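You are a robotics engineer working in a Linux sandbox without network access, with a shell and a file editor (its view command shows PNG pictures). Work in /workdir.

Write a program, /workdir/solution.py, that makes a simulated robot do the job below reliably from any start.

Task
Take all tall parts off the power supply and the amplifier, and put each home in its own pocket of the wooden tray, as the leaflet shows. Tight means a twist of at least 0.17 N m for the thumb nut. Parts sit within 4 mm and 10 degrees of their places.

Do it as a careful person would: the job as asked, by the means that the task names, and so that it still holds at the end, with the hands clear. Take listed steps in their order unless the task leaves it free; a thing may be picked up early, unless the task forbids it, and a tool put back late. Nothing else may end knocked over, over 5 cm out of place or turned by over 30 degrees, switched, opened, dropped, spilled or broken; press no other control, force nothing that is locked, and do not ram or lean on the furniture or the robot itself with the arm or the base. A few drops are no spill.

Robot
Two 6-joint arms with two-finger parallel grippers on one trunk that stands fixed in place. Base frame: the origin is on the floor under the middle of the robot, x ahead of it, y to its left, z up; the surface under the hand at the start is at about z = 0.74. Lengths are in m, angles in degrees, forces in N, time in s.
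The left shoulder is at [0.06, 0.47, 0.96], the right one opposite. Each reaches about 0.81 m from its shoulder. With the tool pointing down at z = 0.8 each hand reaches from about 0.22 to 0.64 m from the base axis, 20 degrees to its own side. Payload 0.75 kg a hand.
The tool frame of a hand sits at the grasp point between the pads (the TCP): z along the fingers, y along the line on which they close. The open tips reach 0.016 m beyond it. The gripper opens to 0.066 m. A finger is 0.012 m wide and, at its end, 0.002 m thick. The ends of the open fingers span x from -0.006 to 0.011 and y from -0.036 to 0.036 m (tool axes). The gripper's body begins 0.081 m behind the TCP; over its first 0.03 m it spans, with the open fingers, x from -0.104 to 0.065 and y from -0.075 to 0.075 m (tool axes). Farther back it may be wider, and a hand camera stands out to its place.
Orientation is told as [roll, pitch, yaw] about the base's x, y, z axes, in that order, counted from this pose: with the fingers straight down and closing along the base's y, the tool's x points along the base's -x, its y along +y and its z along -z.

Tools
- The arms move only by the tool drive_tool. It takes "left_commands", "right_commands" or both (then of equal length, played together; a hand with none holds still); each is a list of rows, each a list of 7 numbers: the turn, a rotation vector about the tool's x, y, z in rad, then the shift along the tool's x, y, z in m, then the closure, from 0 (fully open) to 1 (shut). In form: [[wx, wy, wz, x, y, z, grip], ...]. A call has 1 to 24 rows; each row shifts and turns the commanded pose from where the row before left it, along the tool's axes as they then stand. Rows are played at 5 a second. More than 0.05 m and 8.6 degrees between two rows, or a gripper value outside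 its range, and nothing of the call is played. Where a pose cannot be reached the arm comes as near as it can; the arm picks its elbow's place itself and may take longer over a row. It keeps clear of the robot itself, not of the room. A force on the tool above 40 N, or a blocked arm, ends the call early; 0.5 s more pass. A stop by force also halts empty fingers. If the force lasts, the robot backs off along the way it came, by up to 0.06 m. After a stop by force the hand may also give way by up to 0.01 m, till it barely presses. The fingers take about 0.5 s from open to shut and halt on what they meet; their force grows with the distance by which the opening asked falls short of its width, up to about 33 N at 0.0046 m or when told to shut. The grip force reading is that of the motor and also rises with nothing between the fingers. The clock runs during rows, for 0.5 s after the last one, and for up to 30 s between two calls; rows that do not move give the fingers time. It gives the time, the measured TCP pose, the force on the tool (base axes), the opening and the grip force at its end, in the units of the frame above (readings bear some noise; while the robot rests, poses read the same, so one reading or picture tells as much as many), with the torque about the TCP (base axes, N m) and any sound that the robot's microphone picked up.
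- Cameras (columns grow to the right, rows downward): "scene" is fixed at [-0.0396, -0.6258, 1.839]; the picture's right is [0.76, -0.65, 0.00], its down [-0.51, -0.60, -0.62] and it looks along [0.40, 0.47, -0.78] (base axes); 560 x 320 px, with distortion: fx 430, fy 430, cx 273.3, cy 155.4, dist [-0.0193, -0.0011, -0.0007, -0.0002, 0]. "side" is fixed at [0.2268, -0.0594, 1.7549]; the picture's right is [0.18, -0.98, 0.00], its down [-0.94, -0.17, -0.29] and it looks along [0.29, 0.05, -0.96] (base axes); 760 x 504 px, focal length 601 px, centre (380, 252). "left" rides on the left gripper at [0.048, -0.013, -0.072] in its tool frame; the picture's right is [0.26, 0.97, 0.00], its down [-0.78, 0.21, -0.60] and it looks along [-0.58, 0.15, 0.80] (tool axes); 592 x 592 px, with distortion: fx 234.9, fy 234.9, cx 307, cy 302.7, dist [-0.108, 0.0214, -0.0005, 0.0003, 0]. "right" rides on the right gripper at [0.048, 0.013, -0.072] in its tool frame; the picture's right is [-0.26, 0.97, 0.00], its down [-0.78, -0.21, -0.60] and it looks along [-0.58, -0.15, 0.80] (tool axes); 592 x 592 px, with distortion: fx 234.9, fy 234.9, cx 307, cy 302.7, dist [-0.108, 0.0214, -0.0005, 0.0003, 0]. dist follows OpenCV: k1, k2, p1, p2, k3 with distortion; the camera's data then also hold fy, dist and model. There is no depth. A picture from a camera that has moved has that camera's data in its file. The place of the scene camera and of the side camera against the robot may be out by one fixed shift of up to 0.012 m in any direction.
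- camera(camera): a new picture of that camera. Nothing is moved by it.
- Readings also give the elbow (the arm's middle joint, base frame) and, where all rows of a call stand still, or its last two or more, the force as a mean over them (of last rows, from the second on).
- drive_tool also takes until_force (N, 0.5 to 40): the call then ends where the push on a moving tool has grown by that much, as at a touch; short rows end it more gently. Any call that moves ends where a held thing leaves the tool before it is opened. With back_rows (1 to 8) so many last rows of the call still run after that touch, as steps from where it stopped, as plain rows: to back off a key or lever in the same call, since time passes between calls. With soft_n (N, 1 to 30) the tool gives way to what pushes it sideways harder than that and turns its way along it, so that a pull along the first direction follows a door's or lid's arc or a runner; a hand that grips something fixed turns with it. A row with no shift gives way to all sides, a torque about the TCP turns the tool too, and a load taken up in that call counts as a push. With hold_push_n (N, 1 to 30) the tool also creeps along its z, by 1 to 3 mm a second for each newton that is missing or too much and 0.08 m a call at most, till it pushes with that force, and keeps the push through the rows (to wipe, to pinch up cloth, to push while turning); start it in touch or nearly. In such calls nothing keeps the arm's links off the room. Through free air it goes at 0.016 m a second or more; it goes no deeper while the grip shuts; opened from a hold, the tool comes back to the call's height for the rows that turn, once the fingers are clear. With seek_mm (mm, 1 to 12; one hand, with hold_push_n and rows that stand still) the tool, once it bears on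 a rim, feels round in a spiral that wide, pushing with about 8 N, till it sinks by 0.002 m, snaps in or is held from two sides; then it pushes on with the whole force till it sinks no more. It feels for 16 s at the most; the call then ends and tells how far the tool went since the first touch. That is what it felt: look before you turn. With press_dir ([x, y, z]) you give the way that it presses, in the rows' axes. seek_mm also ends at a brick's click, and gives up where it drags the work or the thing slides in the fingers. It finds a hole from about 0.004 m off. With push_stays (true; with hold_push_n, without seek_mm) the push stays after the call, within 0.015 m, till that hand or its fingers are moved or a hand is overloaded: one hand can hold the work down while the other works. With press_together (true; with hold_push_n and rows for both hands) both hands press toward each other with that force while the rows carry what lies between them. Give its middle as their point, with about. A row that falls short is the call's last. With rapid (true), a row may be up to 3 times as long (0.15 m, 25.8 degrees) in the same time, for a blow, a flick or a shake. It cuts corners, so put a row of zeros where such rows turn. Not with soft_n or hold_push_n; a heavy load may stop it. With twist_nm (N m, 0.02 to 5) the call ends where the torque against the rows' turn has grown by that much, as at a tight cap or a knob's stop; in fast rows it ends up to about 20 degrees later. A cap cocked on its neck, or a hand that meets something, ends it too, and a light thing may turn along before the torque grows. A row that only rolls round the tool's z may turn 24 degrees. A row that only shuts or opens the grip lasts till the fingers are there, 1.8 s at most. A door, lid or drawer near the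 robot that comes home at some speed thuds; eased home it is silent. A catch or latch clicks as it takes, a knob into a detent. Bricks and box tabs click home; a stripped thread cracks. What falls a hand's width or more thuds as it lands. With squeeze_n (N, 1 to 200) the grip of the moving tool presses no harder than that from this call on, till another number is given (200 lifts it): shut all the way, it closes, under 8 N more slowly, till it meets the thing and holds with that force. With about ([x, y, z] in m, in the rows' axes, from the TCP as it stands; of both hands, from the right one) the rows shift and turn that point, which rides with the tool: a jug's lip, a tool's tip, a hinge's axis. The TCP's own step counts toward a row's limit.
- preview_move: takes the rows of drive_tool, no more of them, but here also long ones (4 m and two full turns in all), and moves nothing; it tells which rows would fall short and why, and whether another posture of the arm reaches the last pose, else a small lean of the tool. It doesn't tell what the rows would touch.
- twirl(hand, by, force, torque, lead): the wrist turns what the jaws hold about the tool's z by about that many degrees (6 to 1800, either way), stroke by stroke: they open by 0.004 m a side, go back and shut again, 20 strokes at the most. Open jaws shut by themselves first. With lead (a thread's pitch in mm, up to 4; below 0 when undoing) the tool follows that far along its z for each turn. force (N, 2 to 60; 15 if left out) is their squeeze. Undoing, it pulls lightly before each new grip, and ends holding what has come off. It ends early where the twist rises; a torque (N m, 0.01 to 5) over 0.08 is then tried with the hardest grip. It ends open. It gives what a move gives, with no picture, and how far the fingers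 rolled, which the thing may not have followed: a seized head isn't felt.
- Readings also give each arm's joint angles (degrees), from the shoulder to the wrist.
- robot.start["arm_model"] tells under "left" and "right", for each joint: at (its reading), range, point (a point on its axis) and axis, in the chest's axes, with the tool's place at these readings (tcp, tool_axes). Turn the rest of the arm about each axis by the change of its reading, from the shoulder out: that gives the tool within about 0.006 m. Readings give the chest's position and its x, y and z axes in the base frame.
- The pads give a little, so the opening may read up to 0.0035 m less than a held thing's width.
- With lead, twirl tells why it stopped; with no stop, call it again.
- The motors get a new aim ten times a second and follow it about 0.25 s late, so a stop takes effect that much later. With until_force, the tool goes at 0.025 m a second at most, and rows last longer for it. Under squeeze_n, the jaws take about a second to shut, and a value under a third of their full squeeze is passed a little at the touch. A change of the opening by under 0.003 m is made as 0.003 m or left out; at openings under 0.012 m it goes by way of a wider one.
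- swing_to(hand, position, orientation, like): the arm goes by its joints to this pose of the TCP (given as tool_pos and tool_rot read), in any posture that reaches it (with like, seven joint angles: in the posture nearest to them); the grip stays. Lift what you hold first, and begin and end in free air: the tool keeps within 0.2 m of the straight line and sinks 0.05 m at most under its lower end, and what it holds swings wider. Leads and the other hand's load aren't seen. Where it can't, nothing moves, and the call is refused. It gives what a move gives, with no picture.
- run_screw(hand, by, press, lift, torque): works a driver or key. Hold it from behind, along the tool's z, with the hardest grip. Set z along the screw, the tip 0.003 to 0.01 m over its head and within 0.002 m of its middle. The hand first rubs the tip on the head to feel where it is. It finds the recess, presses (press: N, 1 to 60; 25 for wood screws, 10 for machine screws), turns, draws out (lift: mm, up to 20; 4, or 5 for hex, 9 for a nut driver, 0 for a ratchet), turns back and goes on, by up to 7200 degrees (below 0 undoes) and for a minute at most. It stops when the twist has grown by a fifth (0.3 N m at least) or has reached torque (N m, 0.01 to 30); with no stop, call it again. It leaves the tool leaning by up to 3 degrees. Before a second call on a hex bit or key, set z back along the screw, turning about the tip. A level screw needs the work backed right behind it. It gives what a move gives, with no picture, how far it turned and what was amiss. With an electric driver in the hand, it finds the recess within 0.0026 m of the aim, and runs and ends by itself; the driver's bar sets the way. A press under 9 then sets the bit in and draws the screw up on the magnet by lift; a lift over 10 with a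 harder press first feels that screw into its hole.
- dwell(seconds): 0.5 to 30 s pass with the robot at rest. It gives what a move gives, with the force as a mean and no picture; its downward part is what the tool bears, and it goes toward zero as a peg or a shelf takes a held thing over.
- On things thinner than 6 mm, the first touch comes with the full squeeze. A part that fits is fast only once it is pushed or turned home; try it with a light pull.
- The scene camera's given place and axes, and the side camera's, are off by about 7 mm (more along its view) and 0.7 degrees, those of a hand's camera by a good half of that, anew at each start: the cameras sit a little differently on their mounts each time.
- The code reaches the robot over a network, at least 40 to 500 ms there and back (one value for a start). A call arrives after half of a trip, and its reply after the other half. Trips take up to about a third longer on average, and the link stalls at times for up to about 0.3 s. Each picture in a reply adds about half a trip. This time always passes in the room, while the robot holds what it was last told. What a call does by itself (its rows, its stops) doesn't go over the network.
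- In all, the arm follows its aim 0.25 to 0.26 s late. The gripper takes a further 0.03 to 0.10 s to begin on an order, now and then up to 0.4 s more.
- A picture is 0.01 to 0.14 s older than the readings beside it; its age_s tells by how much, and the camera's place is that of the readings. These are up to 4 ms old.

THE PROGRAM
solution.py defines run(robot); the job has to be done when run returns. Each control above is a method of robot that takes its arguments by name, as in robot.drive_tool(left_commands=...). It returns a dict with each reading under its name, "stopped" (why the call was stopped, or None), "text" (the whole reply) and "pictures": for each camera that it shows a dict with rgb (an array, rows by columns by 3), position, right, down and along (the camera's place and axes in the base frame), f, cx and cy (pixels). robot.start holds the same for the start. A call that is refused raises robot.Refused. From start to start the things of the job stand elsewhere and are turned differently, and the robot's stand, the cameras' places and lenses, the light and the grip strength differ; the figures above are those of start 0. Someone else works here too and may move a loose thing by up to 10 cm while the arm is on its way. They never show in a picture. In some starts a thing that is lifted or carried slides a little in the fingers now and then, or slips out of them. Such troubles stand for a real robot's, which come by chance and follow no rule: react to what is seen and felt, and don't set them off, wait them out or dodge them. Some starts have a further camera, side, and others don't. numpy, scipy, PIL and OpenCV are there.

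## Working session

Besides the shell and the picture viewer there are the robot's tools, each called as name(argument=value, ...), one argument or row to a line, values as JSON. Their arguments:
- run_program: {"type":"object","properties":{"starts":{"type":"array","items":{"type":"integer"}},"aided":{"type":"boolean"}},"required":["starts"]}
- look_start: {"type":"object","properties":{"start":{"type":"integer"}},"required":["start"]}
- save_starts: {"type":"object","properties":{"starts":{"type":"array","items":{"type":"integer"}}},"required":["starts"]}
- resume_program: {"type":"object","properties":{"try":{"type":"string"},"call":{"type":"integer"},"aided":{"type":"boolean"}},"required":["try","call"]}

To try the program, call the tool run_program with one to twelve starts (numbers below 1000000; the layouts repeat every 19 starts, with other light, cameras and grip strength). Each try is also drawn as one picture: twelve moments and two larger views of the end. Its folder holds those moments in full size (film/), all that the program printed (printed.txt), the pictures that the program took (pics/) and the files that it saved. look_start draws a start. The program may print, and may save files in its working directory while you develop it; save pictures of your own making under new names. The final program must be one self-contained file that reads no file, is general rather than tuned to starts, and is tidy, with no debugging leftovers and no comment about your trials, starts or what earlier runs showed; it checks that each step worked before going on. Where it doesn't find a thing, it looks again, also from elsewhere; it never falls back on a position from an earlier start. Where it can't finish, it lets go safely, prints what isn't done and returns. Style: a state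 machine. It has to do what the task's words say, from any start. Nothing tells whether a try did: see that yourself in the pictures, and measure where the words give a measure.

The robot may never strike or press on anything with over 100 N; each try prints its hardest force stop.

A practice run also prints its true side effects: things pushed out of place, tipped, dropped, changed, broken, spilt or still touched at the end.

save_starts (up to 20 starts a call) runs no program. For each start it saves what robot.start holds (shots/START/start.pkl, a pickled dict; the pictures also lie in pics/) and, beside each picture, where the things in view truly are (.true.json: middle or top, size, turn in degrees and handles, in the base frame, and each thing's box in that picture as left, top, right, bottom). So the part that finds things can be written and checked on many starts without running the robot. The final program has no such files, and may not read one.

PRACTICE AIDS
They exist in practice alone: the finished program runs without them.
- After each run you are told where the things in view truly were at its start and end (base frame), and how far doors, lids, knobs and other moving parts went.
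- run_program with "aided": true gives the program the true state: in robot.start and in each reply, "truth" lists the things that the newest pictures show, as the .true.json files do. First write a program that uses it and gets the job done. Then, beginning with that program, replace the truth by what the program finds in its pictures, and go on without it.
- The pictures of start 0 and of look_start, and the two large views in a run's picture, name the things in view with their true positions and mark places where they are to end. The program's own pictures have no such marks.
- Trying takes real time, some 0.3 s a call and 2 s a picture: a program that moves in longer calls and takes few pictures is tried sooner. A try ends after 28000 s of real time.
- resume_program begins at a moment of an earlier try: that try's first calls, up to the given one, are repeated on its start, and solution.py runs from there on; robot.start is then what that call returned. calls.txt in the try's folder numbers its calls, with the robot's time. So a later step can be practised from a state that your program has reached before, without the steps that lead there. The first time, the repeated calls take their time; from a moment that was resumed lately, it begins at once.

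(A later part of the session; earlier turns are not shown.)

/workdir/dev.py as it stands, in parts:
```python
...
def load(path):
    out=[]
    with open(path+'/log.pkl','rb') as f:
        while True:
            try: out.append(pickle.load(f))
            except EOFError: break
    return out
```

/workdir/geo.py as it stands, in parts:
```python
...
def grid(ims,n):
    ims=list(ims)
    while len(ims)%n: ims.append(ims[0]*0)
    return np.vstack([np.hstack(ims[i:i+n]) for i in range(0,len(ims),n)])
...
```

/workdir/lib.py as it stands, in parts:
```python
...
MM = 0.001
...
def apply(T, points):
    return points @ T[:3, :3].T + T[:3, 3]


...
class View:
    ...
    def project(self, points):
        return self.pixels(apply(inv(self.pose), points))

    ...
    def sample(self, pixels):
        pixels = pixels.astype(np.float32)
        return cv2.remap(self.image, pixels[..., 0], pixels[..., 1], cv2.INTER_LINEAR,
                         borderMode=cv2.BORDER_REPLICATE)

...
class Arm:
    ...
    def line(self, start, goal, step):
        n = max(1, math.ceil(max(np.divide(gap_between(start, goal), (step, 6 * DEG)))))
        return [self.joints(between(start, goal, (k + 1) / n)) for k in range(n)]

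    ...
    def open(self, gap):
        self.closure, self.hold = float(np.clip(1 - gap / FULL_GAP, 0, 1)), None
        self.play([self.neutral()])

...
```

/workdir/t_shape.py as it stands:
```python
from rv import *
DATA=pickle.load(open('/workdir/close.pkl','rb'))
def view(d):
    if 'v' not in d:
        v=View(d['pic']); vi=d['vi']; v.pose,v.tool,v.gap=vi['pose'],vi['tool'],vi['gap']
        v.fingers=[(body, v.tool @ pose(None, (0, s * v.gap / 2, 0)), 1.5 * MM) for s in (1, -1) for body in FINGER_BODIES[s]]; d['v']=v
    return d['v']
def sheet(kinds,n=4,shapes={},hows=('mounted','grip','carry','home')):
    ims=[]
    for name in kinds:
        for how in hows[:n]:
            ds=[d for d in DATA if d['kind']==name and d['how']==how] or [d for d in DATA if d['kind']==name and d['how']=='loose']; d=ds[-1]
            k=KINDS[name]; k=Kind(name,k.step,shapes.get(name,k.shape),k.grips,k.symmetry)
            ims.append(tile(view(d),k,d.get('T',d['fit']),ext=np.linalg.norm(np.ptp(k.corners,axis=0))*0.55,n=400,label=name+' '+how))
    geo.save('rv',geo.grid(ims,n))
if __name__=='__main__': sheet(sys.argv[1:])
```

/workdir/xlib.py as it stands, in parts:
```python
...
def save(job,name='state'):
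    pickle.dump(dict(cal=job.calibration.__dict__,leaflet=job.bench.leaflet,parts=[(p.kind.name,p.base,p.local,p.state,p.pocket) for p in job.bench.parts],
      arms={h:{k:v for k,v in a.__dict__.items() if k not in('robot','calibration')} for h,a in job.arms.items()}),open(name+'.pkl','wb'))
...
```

```bash
cd /workdir && cat dev.py rv.py lg.sh t_shape2.py; df -h . | tail -1; ls runs
```

```text
"""dev helpers: logging proxy for the robot"""
import pickle, numpy as np, time
class Logged:
    def __init__(s, robot, log=print):
        s._r=robot; s.start=robot.start; s.Refused=robot.Refused; s._f=open('log.pkl','wb'); s.n=0; s.t=0; s.log=log
        pickle.dump(('start',{},robot.start,''),s._f); s._f.flush()
    def __getattr__(s,name):
        f=getattr(s._r,name)
        def g(**kw):
            try: r=f(**kw)
            except s.Refused as e:
                pickle.dump((name,kw,{'refused':str(e)},s.n),s._f); s._f.flush(); raise
            s.n+=1; s.t=r.get('t',s.t)
            if r.get('heard'): s.log('      heard',r['heard'],s.n)
            pickle.dump((name,kw,r,s.n),s._f); s._f.flush(); return r
        return g
def load(path):
    out=[]
    with open(path+'/log.pkl','rb') as f:
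        while True:
            try: out.append(pickle.load(f))
            except EOFError: break
    return out
"""view records of a run"""
from show import *
import sys
from dev import load
def recs(run):
    out=[]
    with open('/workdir/runs/%s/rec.pkl'%run,'rb') as f:
        while True:
            try: out.append(pickle.load(f))
            except EOFError: return out
_P={}
def pics(run):
    if run not in _P:
        d={}
        with open('/workdir/runs/%s/log.pkl'%run,'rb') as f:
            while True:
                try: c,kw,r,n=pickle.load(f)
                except EOFError: break
                if c=='camera': d[n]=r['pictures'][kw['camera']]
        _P.clear(); _P[run]=d
    return _P[run]
def mk(run,vi):
    v=View(pics(run)[vi['call']]); v.pose=vi['pose']; v.tool=vi['tool']; v.gap=vi['gap']; v.hand=vi['hand']; v.call=vi['call']
    v.fingers=[(body, v.tool @ pose(None, (0, s * v.gap / 2, 0)), 1.5 * MM) for s in (1, -1) for body in FINGER_BODIES[s]]
    return v
def tile(v,kind,T,ext=None,n=330,label='',guess=None,bodies=[]):
    ext=ext or max(0.028,np.linalg.norm(np.ptp(kind.corners,axis=0))*0.6)
    im,pr=virt(v,T,kind.middle,ext,n); im=bright(im)
    if guess is not None: dots(im,pr(apply(guess,v.visible(kind.shape,guess,bodies).at)),(255,0,255),0.8)
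    dots(im,pr(apply(T,v.visible(kind.shape,T,bodies).at)),(0,255,0),0.9)
    cv2.putText(im,label,(3,14),0,0.45,(255,255,0),1,cv2.LINE_AA); return im
def tiles(run,calls,guess=False):
    ims=[]; R=recs(run)
    for c in calls:
        best=None
        for w,k in R:
            vs=[k['view']] if w=='held' else k['views']
            for vi in vs:
                if vi['call']==c and k['fit'] is not None and (best is None or w=='hunt' or (best[0]!='hunt' and k.get('support',0)>best[1].get('support',0))): best=w,k,vi
        if best is None: print('none',c); continue
        w,k,vi=best; v=mk(run,vi)
        g=(v.tool@inv(k['grasp']) if w=='held' else k.get('guess')) if guess else None
        ims.append(tile(v,KINDS[k['kind']],k['fit'],label='%d %s %.2f'%(c,w,k.get('support',0)),guess=g))
    return ims
if __name__=='__main__':
    a=sys.argv[2:]; g='g' in a; raw='raw' in a; a=[int(x) for x in a if x.isdigit()]
    if raw: geo.save('rv',geo.grid([bright(pics(sys.argv[1])[c]['rgb']) for c in a],min(len(a),3)))
    else: geo.save('rv',geo.grid(tiles(sys.argv[1],a,g),min(len(a),4)))
#!/bin/bash
# condensed log: drops miss/mark lines and the fits inside a hunt
grep -v "miss\|mark" runs/$1/log.txt | awk '{ if ($1=="fit" && $0 ~ /\[[0-9]+, /) { if (!inh) print; inh=1 } else { inh=0; if ($1!="reach"&&$1!="pull"&&$1!="carry"&&$1!="set_down"&&$1!="release"&&$1!="grip") print } }' | cut -c1-130
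from t_shape import *
def block(w,l,h,fins,t,s):
    pitch=(l-t)/(fins-1); marks=[]
    for k,sg in itertools.product(range(fins-1),(1,-1)):
        a,b=k*pitch+t-l/2,(k+1)*pitch-l/2
        marks+=[line_edge((sg*s,a,h),(sg*w/2,a,h),(0,1,0),-1,3.5),line_edge((sg*s,b,h),(sg*w/2,b,h),(0,-1,0),-1,3.5),line_edge((sg*s,a,h),(sg*s,b,h),(sg,0,0),-1,2.5)]
    return Shape([Box(w,l,0,h,combed=True)],marks)
cap=lambda r,lo,h,r2,h2: Shape([Cylinder(r,lo,h)],[circle_edge(0,0,r2,h2,-1,1.5)])
M={'nut':(lambda r0,z,r,h,r2: Shape([Cylinder(r0,0,z),Cylinder(r,z,h)],[circle_edge(0,0,r2,h,1,1.5)]),[7.5,8.6,12.4,17.5,3.2]),
'slim capacitor':(cap,[6.5,0,24.5,4.9,25.2]),'fat capacitor':(cap,[11,0,35.2,8.1,36.2]),
'long block':(lambda w,l,h,t,s:block(w,l,h,10,t,s),[18,56.1,34,1.9,2.0]),'short block':(lambda w,l,h,t,s:block(w,l,h,4,t,s),[16,18.9,24,1.8,2.2]),
'narrow coil':(lambda r,h:Shape([Ring(r,h)]),[16,14.5]),'wide coil':(lambda r,h:Shape([Ring(r,h)]),[22,17.8]),
'choke':(lambda a,b,h,c,d,e,f:Shape([Box(a,b,0,h),Box(c,d,e,f)]),[30,11.4,26,21,24,3.5,22.8]),
'transformer':(lambda a,b,h,c,d,e,f:Shape([Box(a,b,0,h),Box(c,d,e,f)]),[41,15,34,28.5,34,4.5,29.5]),
'brace':(lambda w,l,h,y,r:Shape([Box(w,l,0,h)],[circle_edge(0,s*y,r,h,1,1.5) for s in(1,-1)]),[18,120,8,50,3.3]),
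'cover':(lambda w,l,h,x1,x2,y,a,b:Shape([Box(w,l,0,h)],[rectangle_edge(x,yy,a,b,h,1,2.8) for x in(-x1,-x2,x2,x1) for yy in(-y,y)]),[54,48,43,21,14,12.3,2.8,11])}
SP=spread_of([2,2,.15],[.1,.1,2])
def floor(d):
    if d['how']!='home': return []
    return [(Convex(box_corners((-100,100),(-100,100),(-5,6))),d['guess'],-.3*MM)]
def score(shape,ds,keep=False,sp=SP):
    s=[]
    for d in ds:
        f=refine([(view(d),floor(d))],shape,d['T'],sp,reaches=(2,2)); s.append(f.support)
        if keep: d['T']=f.pose; d['T'][2,3]=d['guess'][2,3]
    return np.mean(s)
for name in sys.argv[1:] or M:
    f,p=M[name]; p=np.array(p,float); ds=[d for d in DATA if d['kind']==name and d['how']!='carry']
    if name=='narrow coil': ds=[d for d in ds if not(d['run'].endswith('1') and 380<d['vi']['call']<446)]
    for d in ds: d['T']=search([(view(d),floor(d))],f(*p),d['guess'],SP).pose
    s0=best=score(f(*p),ds,True)
    for step in(.5,.25,.25,.12):
        for i in range(len(p)):
            for sg in(1,-1):
                while True:
                    q=p.copy(); q[i]+=sg*step; s=score(f(*q),ds)
                    if s<=best+.001: break
                    p,best=q,s
        best=score(f(*p),ds,True)
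    print(name,len(ds),'%.2f->%.2f'%(s0,best),np.round(p,1).tolist())
    print('   seat dev',[np.round((d['T']-d['guess'])[:2,3]*1e3,1).tolist() for d in ds if d['how']=='mounted'],flush=True)
/dev/vda        252G  3.1G   79G   4% /
002_start0
003_start0
004_start17
004_start7
005_start7
006_start0
007_start0
008_start0
009_start0
010_start0
011_start0
012_start1
012_start3
013_start1
014_start3
```

```bash
cd /workdir && cat t_shape.py show.py; cat > t_long.py <<'E'
from t_shape import *
ds=[d for d in DATA if d['kind']=='long block']
print([(d['run'],d['vi']['call'],d['how']) for d in ds])
ims=[]
for d in ds:
    if d['how']=='carry': continue
    v=view(d); T=d['guess']
    xs=(np.arange(-16,16,0.1)+.05)*MM; ys=(np.arange(-36,36,0.1)+.05)*MM
    P=np.stack(np.broadcast_arrays(xs[None,:],ys[:,None],34*MM),-1)
    im=v.sample(v.project(apply(T,P))); im=np.clip(im/np.percentile(im,98)*230,0,255).astype(np.uint8)
    for y in range(-35,36,5):
        cv2.line(im,(0,int((y+36)*10)),(14 if y%10 else 26,int((y+36)*10)),(255,255,0),1)
    ims.append(im)
geo.save('long',np.concatenate(ims[:6],1))
E
python3 t_long.py
```

```text
from rv import *
DATA=pickle.load(open('/workdir/close.pkl','rb'))
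def view(d):
    if 'v' not in d:
        v=View(d['pic']); vi=d['vi']; v.pose,v.tool,v.gap=vi['pose'],vi['tool'],vi['gap']
        v.fingers=[(body, v.tool @ pose(None, (0, s * v.gap / 2, 0)), 1.5 * MM) for s in (1, -1) for body in FINGER_BODIES[s]]; d['v']=v
    return d['v']
def sheet(kinds,n=4,shapes={},hows=('mounted','grip','carry','home')):
    ims=[]
    for name in kinds:
        for how in hows[:n]:
            ds=[d for d in DATA if d['kind']==name and d['how']==how] or [d for d in DATA if d['kind']==name and d['how']=='loose']; d=ds[-1]
            k=KINDS[name]; k=Kind(name,k.step,shapes.get(name,k.shape),k.grips,k.symmetry)
            ims.append(tile(view(d),k,d.get('T',d['fit']),ext=np.linalg.norm(np.ptp(k.corners,axis=0))*0.55,n=400,label=name+' '+how))
    geo.save('rv',geo.grid(ims,n))
if __name__=='__main__': sheet(sys.argv[1:])
from lib import *
import pickle, geo
def virt(v,T,centre,ext=0.04,n=360):
    """upright pinhole look at centre (in frame T); returns image and projector (world pts)"""
    c=apply(T,np.array(centre,float)); e=v.pose[:3,3]; z=unit(c-e); x=unit(np.cross(z,UP)) if abs(z[2])<.995 else T[:3,0]; x=unit(x-z*(x@z)); y=np.cross(z,x)
    d=np.linalg.norm(c-e); f=n/2/(ext/d); R=np.c_[x,y,z]
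    a,b=np.meshgrid(np.arange(n)-n/2,np.arange(n)-n/2); P=np.stack([a/f,b/f,np.ones_like(a)],-1)@R.T*d+e
    px=v.project(P).astype(np.float32); im=cv2.remap(v.rgb,px[...,0],px[...,1],cv2.INTER_CUBIC)
    def pr(X): k=(X-e)@R; return k[...,:2]/k[...,2:]*f+n/2
    return im,pr
def dots(im,px,col,r=1.0):
    for p in px:
        if np.abs(p).max()<3000: cv2.circle(im,(int(p[0]*16),int(p[1]*16)),int(r*16),col,-1,cv2.LINE_AA,4)
def bright(im,g=0.7): return (255*(im/255.)**g).astype(np.uint8)
_V=None
def views():
    global _V
    if _V is None: _V=pickle.load(open('/workdir/views.pkl','rb'))
    return _V
def seen_from(board,local,centre,k=6,need_own=True):
    """views in which a place on a board is well seen: [(view,T)]"""
    out=[]
    for d in views():
        if board in('supply','amplifier') and (BOARD_OF[d['hand']]!=board or (need_own and not d['own'])): continue
        v=View(d['pic']); v.pose=d['pose']; T=(d['marks'][board] if isinstance(board,str) else board(d))@local
        v.fingers=[(b,d['tool']@pose(None,(0,s*FULL_GAP/2,0)),2*MM) for s in (1,-1) for b in FINGER_BODIES[s]]
        pts=apply(T,box_corners((-12,12),(-12,12),(-12,12))+centre)
        if not v.inside(v.project(pts)).all() or (apply(inv(v.pose),pts)[:,2]<.02).any(): continue
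        if any(b.hides(apply(inv(p),v.pose[:3,3]),apply(inv(p),pts),m).any() for b,p,m in v.fingers): continue
        out.append((np.linalg.norm(apply(T,np.array(centre))-v.pose[:3,3]),v,T))
    out.sort(key=lambda x:x[0]); return [(v,T) for _,v,T in out[:k]]
def panel(board,local,shape,centre,ext,k=5,n=340):
    ims=[]
    for v,T in seen_from(board,local,centre,k):
        im,pr=virt(v,T,centre,ext,n); im=bright(im)
        if shape is not None: dots(im,pr(apply(T,v.visible(shape,T,[]).at)),(0,255,0))
        ims.append(im)
    while len(ims)<k: ims.append(np.zeros((n,n,3),np.uint8))
    return np.hstack(ims)
def at(x,y,z=0): return pose(None,np.array([x,y,z])*MM)
[('012_start1', 721, 'mounted'), ('012_start1', 728, 'grip'), ('012_start1', 732, 'carry'), ('012_start1', 740, 'home'), ('012_start1', 742, 'mounted'), ('012_start1', 747, 'grip'), ('012_start1', 751, 'carry'), ('012_start1', 760, 'home'), ('012_start3', 577, 'mounted'), ('012_start3', 582, 'grip'), ('012_start3', 586, 'carry'), ('012_start3', 632, 'carry'), ('012_start3', 676, 'carry'), ('012_start3', 701, 'home'), ('012_start3', 703, 'mounted'), ('012_start3', 709, 'grip'), ('012_start3', 713, 'carry'), ('012_start3', 720, 'home')]
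```

View /workdir/v/long.png

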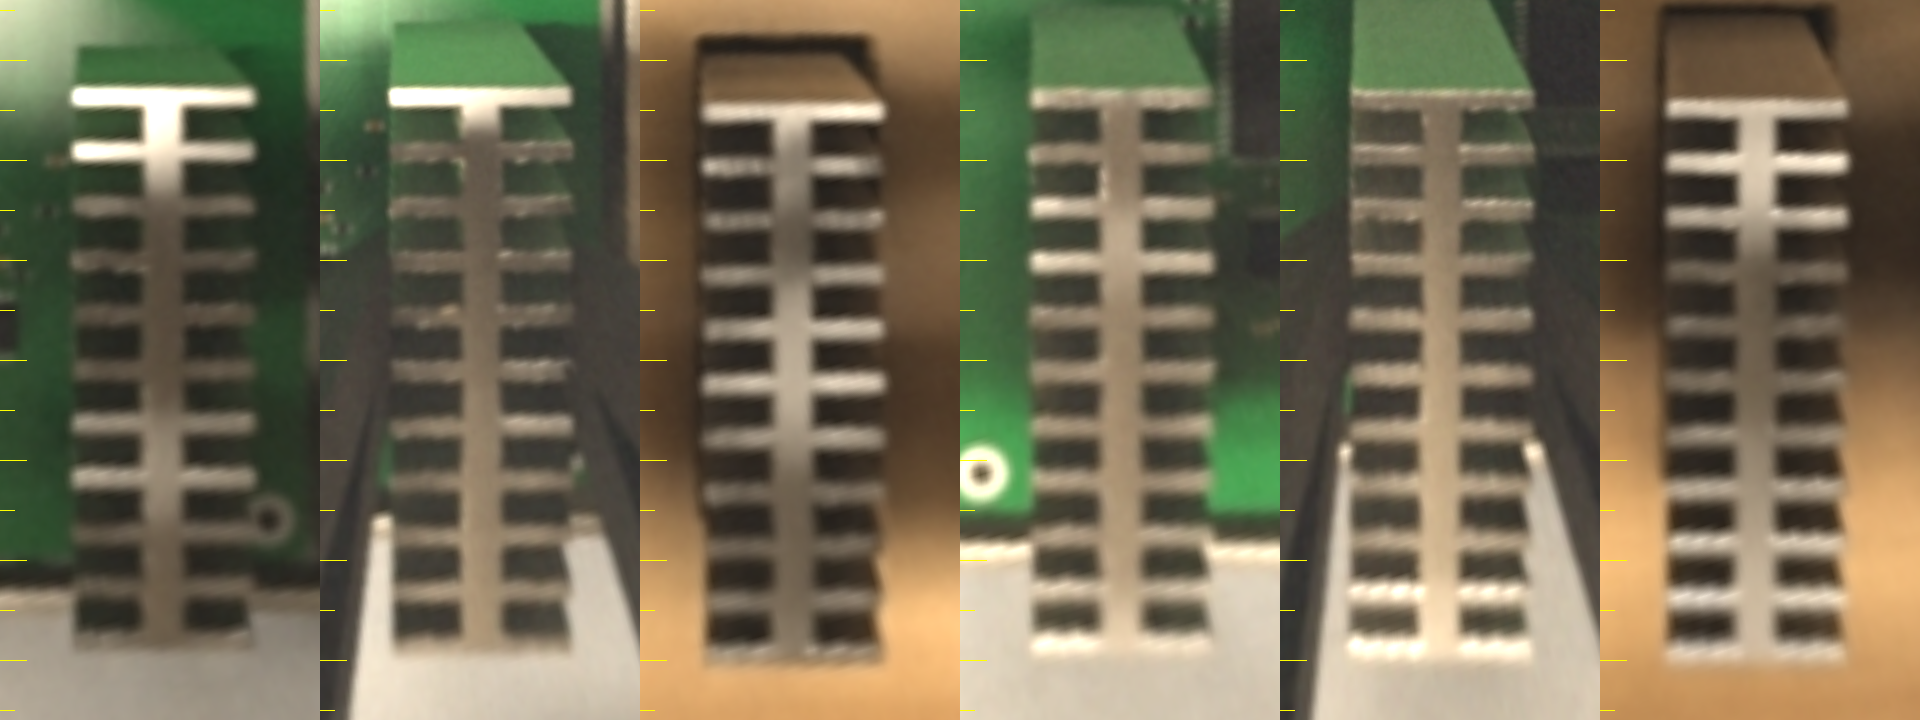

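```bash
cd /workdir && cp -r src src_012 && sed -i "s/block(w,l,h,10,t,s),\[18,56.1,34,1.9,2.0\]/block(w,l,h,11,t,s),[18,56.1,34,1.7,2.0]/" t_shape2.py && python3 t_shape2.py "long block" && python3 t_shape.py "narrow coil" "wide coil" "nut"
```

```text
long block 12 0.70->0.76 [18.0, 56.5, 34.2, 2.0, 2.0]
   seat dev [[0.9, -0.3], [1.0, -0.1], [1.0, -0.3], [0.8, -0.2]]
```

View /workdir/v/rv.png

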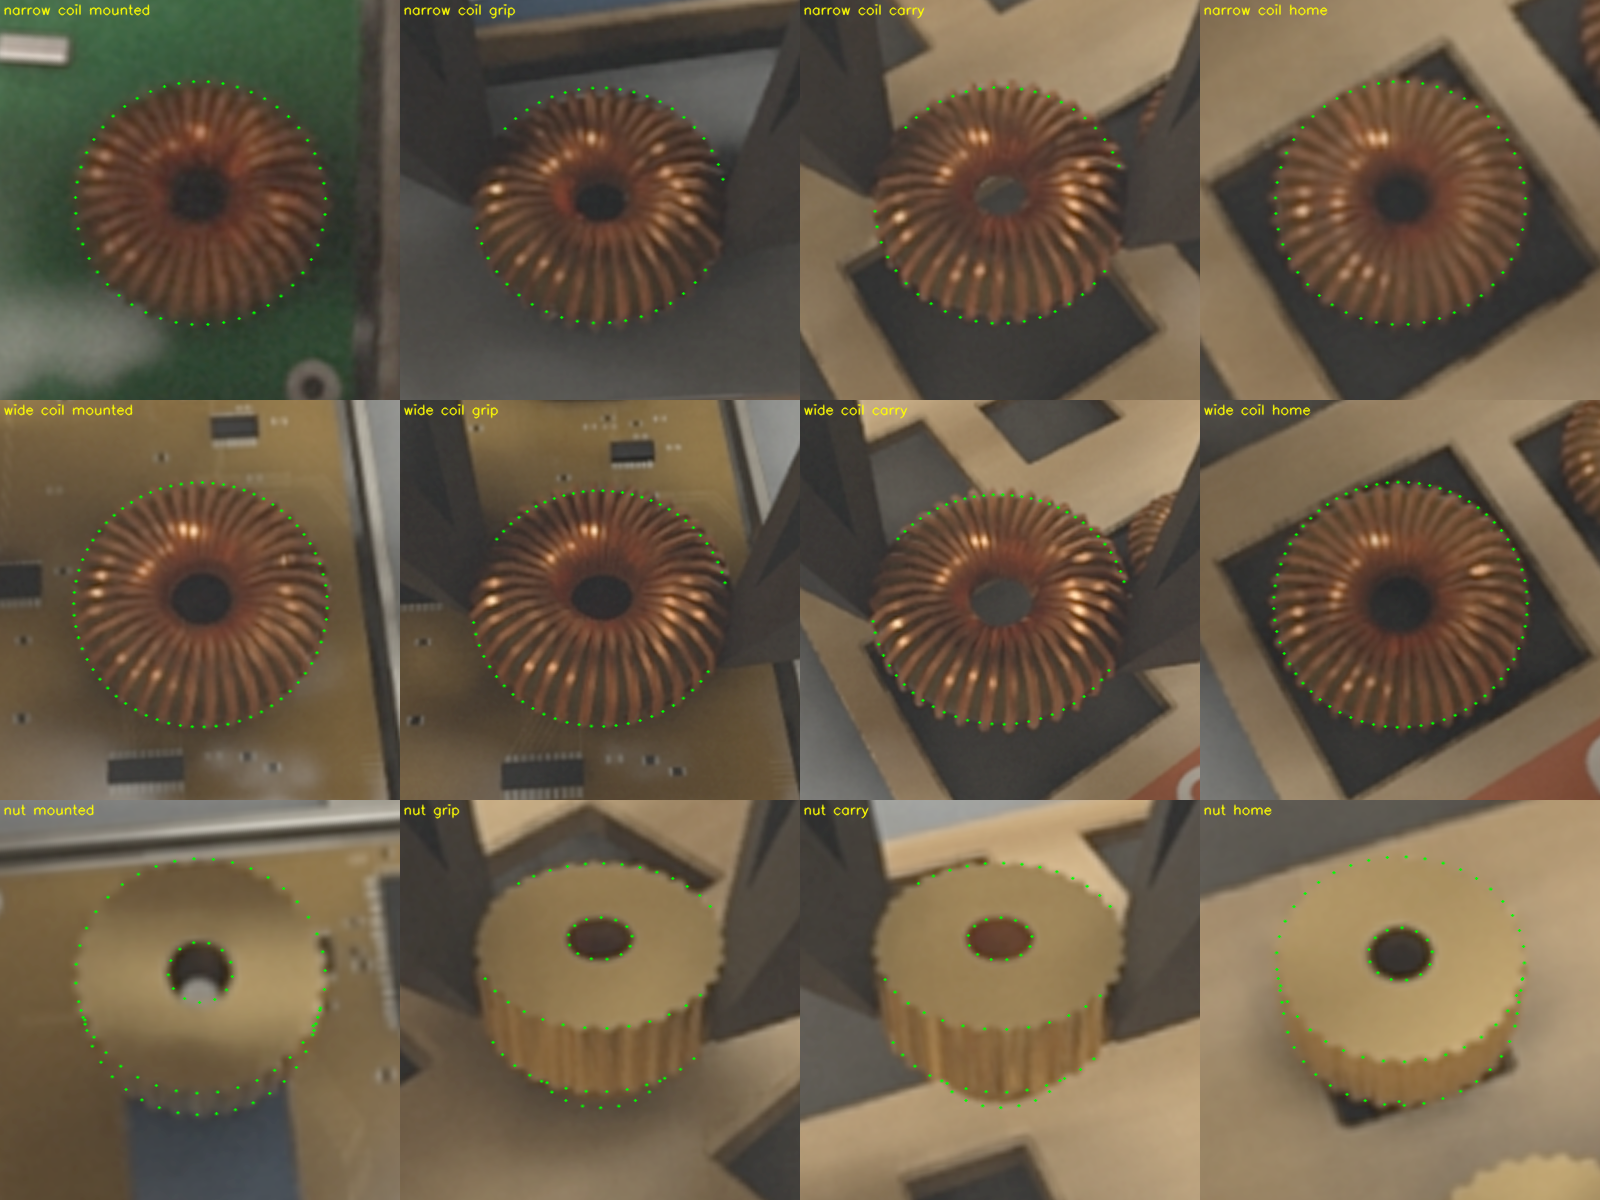

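```bash
cd /workdir && ls shots/4 shots/4/pics; python3 - <<'E'
import json,glob
f=sorted(glob.glob('shots/4/**/*scene*true.json',recursive=True))[0]
d=json.load(open(f)); print(type(d), d.keys() if isinstance(d,dict) else len(d))
L=d['things'] if isinstance(d,dict) and 'things' in d else d
for t in (L if isinstance(L,list) else L.items()): print(str(t)[:260])
E
cat t_plan.py | head -40
```

```text
shots/4:
pics
start.pkl

shots/4/pics:
000_left.json
000_left.png
000_left.true.json
000_right.json
000_right.png
000_right.true.json
000_scene.json
000_scene.png
000_scene.true.json
000_side.json
000_side.png
000_side.true.json
<class 'dict'> dict_keys(['time_s', 'things'])
{'name': 'pocket tray', 'centre': [0.528, -0.003, 0.746], 'size': [0.44, 0.16, 0.012], 'yaw': -87.0, 'tilt': 0, 'foot_top_z': [0.74, 0.752], 'box': [225, 112, 294, 223]}
{'name': 'main transformer', 'centre': [0.51, 0.383, 0.764], 'size': [0.041, 0.034, 0.034], 'yaw': -90.0, 'tilt': 0, 'foot_top_z': [0.747, 0.781], 'box': [226, 261, 239, 280]}
{'name': 'little choke', 'centre': [0.578, 0.3, 0.76], 'size': [0.03, 0.024, 0.027], 'yaw': -90.0, 'tilt': 0, 'foot_top_z': [0.747, 0.773], 'box': [215, 230, 226, 243]}
{'name': 'little choke', 'centre': [0.442, 0.3, 0.76], 'size': [0.03, 0.024, 0.027], 'yaw': -90.0, 'tilt': 0, 'foot_top_z': [0.747, 0.773], 'box': [261, 241, 271, 255]}
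{'name': 'wide ring coil', 'centre': [0.51, 0.3, 0.755], 'size': [0.046, 0.043, 0.018], 'yaw': -90.0, 'tilt': 0, 'foot_top_z': [0.747, 0.764], 'box': [235, 235, 251, 251]}
{'name': 'narrow ring coil', 'centre': [0.442, -0.291, 0.753], 'size': [0.034, 0.032, 0.014], 'yaw': -90.0, 'tilt': 0, 'foot_top_z': [0.747, 0.76], 'box': [301, 103, 308, 110]}
{'name': 'narrow ring coil', 'centre': [0.442, -0.399, 0.753], 'size': [0.034, 0.032, 0.014], 'yaw': -90.0, 'tilt': 0, 'foot_top_z': [0.747, 0.76], 'box': [305, 86, 313, 92]}
{'name': 'long cooling block', 'centre': [0.566, -0.291, 0.764], 'size': [0.018, 0.056, 0.034], 'yaw': -90.0, 'tilt': 0, 'foot_top_z': [0.747, 0.781], 'box': [267, 94, 282, 105]}
{'name': 'long cooling block', 'centre': [0.566, -0.399, 0.764], 'size': [0.018, 0.056, 0.034], 'yaw': -90.0, 'tilt': 0, 'foot_top_z': [0.747, 0.781], 'box': [274, 77, 288, 88]}
{'name': 'short cooling block', 'centre': [0.465, -0.345, 0.759], 'size': [0.016, 0.02, 0.024], 'yaw': -90.0, 'tilt': 0, 'foot_top_z': [0.747, 0.771], 'box': [299, 92, 304, 99]}
{'name': 'fat capacitor', 'centre': [0.58, -0.345, 0.765], 'size': [0.022, 0.022, 0.036], 'yaw': -90.0, 'tilt': 0, 'foot_top_z': [0.747, 0.783], 'box': [272, 85, 278, 95]}
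{'name': 'fat capacitor', 'centre': [0.526, -0.345, 0.765], 'size': [0.022, 0.022, 0.036], 'yaw': -90.0, 'tilt': 0, 'foot_top_z': [0.747, 0.783], 'box': [284, 87, 290, 97]}
{'name': 'slim capacitor', 'centre': [0.499, -0.291, 0.759], 'size': [0.013, 0.013, 0.025], 'yaw': -90.0, 'tilt': 0, 'foot_top_z': [0.747, 0.772]}
{'name': 'slim capacitor', 'centre': [0.499, -0.399, 0.759], 'size': [0.013, 0.013, 0.025], 'yaw': -90.0, 'tilt': 0, 'foot_top_z': [0.747, 0.772]}
{'name': 'shield cover', 'centre': [0.387, 0.255, 0.766], 'size': [0.054, 0.048, 0.043], 'yaw': 86.0, 'tilt': 13, 'foot_top_z': [0.74, 0.792], 'box': [276, 224, 300, 251]}
{'name': 'steel brace', 'centre': [0.51, 0.383, 0.793], 'size': [0.018, 0.12, 0.008], 'yaw': -90.0, 'tilt': 0, 'foot_top_z': [0.789, 0.797], 'box': [215, 260, 254, 278]}
from lib import *
import json,glob,time,sys
def truth(s):
    th={}
    for f in glob.glob(f'shots/{s}/pics/*.true.json'):
        for t in json.load(open(f))['things']: th.setdefault(t['name'],t)
    return th
LEAF={0:(.638,.006,-10),1:(.661,.038,-3),2:(.65,-.036,-1),3:(.711,-.034,12),4:(.707,.07,-11),5:(.732,-.071,11),6:(.671,-.073,-10),7:(.674,-.017,11),8:(.654,-.061,8),9:(.684,.046,-18),10:(.691,-.053,-2),11:(.669,.082,-8),12:(.707,-.029,-9),13:(.649,.06,0),14:(.66,-.081,-1),15:(.65,-.01,-7),16:(.699,-.087,10),17:(.69,.093,10),18:(.706,-.028,4)}
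def setup(s):
    th=truth(s); cal=Calibration({h:np.array([0.06,0.47*SIDE[h],0.96]) for h in HANDS})
    t=th['pocket tray']; b=th['steel brace']['centre']
    cal.set_landmark('tray',flat_pose(*t['centre'][:2],TRAY_Z,t['yaw']*DEG),.001,.01)
    cal.set_landmark('supply',flat_pose(b[0],b[1]-.038,BOARD_Z,-90*DEG),.001,.01)
    cal.set_landmark('amplifier',flat_pose(b[0],b[1]-.038-.69,BOARD_Z,-90*DEG),.001,.01)
    B=Bench(cal); l=LEAF[s]; B.leaflet=flat_pose(l[0],l[1],TABLE_Z,l[2]*DEG)
    c=th['shield cover']; B.put(B.parts[-1],flat_pose(*c['centre'][:2],c['centre'][2]-.0215,c['yaw']*DEG),'loose')
    return B
def solve(B,part):
    txt=''.join(w[0] for w in part.kind.name.split()) if ' ' in part.kind.name else part.kind.name[:3]
    for _ in range(5):
        leg=Planner(B,part).plan()
        if not np.isfinite(leg.cost): txt+=' !!!'; B.put(part,B.home(B.free_pockets(part)[0]),'home',B.free_pockets(part)[0]); break
        txt+=' %s%d:%.0f'%(leg.hand[0],round(math.atan2(-leg.grasp[2,0],-leg.grasp[2,2])/DEG),leg.cost)
        B.put(part,leg.goal,'home' if leg.pocket else 'loose',leg.pocket)
        if leg.pocket: break
        if V: txt+='@(%.2f,%.2f,%.0f)'%(*leg.goal[:2,3],(leg.goal[2,3]-TABLE_Z)*1e3)
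    return txt
V=len(sys.argv)<4
if __name__=='__main__':
  for s in map(int,sys.argv[1:]):
    B=setup(s); t0=time.time()
    out=[solve(B,part) for part in sorted(B.parts,key=lambda p:list(KINDS).index(p.kind.name))]
    print(s,'%.0fs'%(time.time()-t0),'|'.join(out),flush=True)
```

```bash
cd /workdir && python3 t_shape.py choke transformer "cover" && python3 -c "
import cv2; im=cv2.imread('v/rv.png'); cv2.imwrite('v/rv.png',cv2.resize(im,None,fx=.75,fy=.75,interpolation=cv2.INTER_AREA))"
```

```text
(no output)
```

View /workdir/v/rv.png

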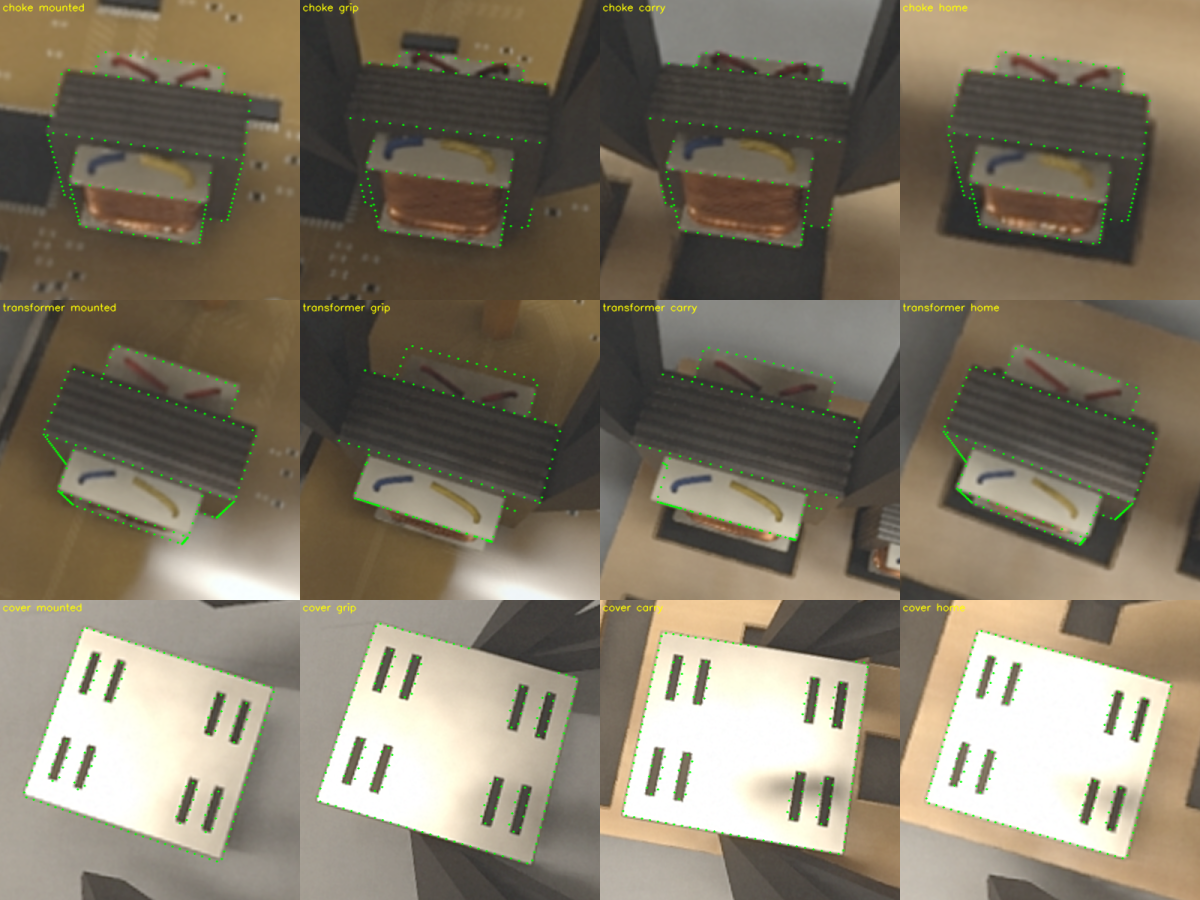

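```bash
cd /workdir && cat > t_long.py <<'E'
from t_shape import *
ims=[]
for name,z in (('choke',23.3),('transformer',30.3)):
  ds=[d for d in DATA if d['kind']==name and d['how'] in('mounted','home')]
  for d in ds[-3:]:
    v=view(d); T=d['fit']
    xs=(np.arange(-20,20,0.1)+.05)*MM; ys=-xs
    P=np.stack(np.broadcast_arrays(xs[None,:],ys[:,None],z*MM),-1)
    im=v.sample(v.project(apply(T,P))); im=np.clip(im/np.percentile(im,98)*230,0,255).astype(np.uint8)
    for y in range(-15,16,5):
        for x in range(-15,16,5): cv2.circle(im,((x+20)*10,(20-y)*10),2 if x or y else 4,(0,255,0),-1)
    ims.append(im)
geo.save('long',geo.grid(ims,3))
E
python3 t_long.py; python3 - <<'E'
import json,glob
for s in range(19):
    th={}
    for f in glob.glob(f'shots/{s}/pics/*.true.json'):
        for t in json.load(open(f))['things']: th.setdefault(t['name'],t)
    if s==0: print(list(th))
E
```

```text
['pocket tray', 'main transformer', 'little choke', 'wide ring coil', 'narrow ring coil', 'long cooling block', 'short cooling block', 'fat capacitor', 'slim capacitor', 'shield cover', 'steel brace']
```

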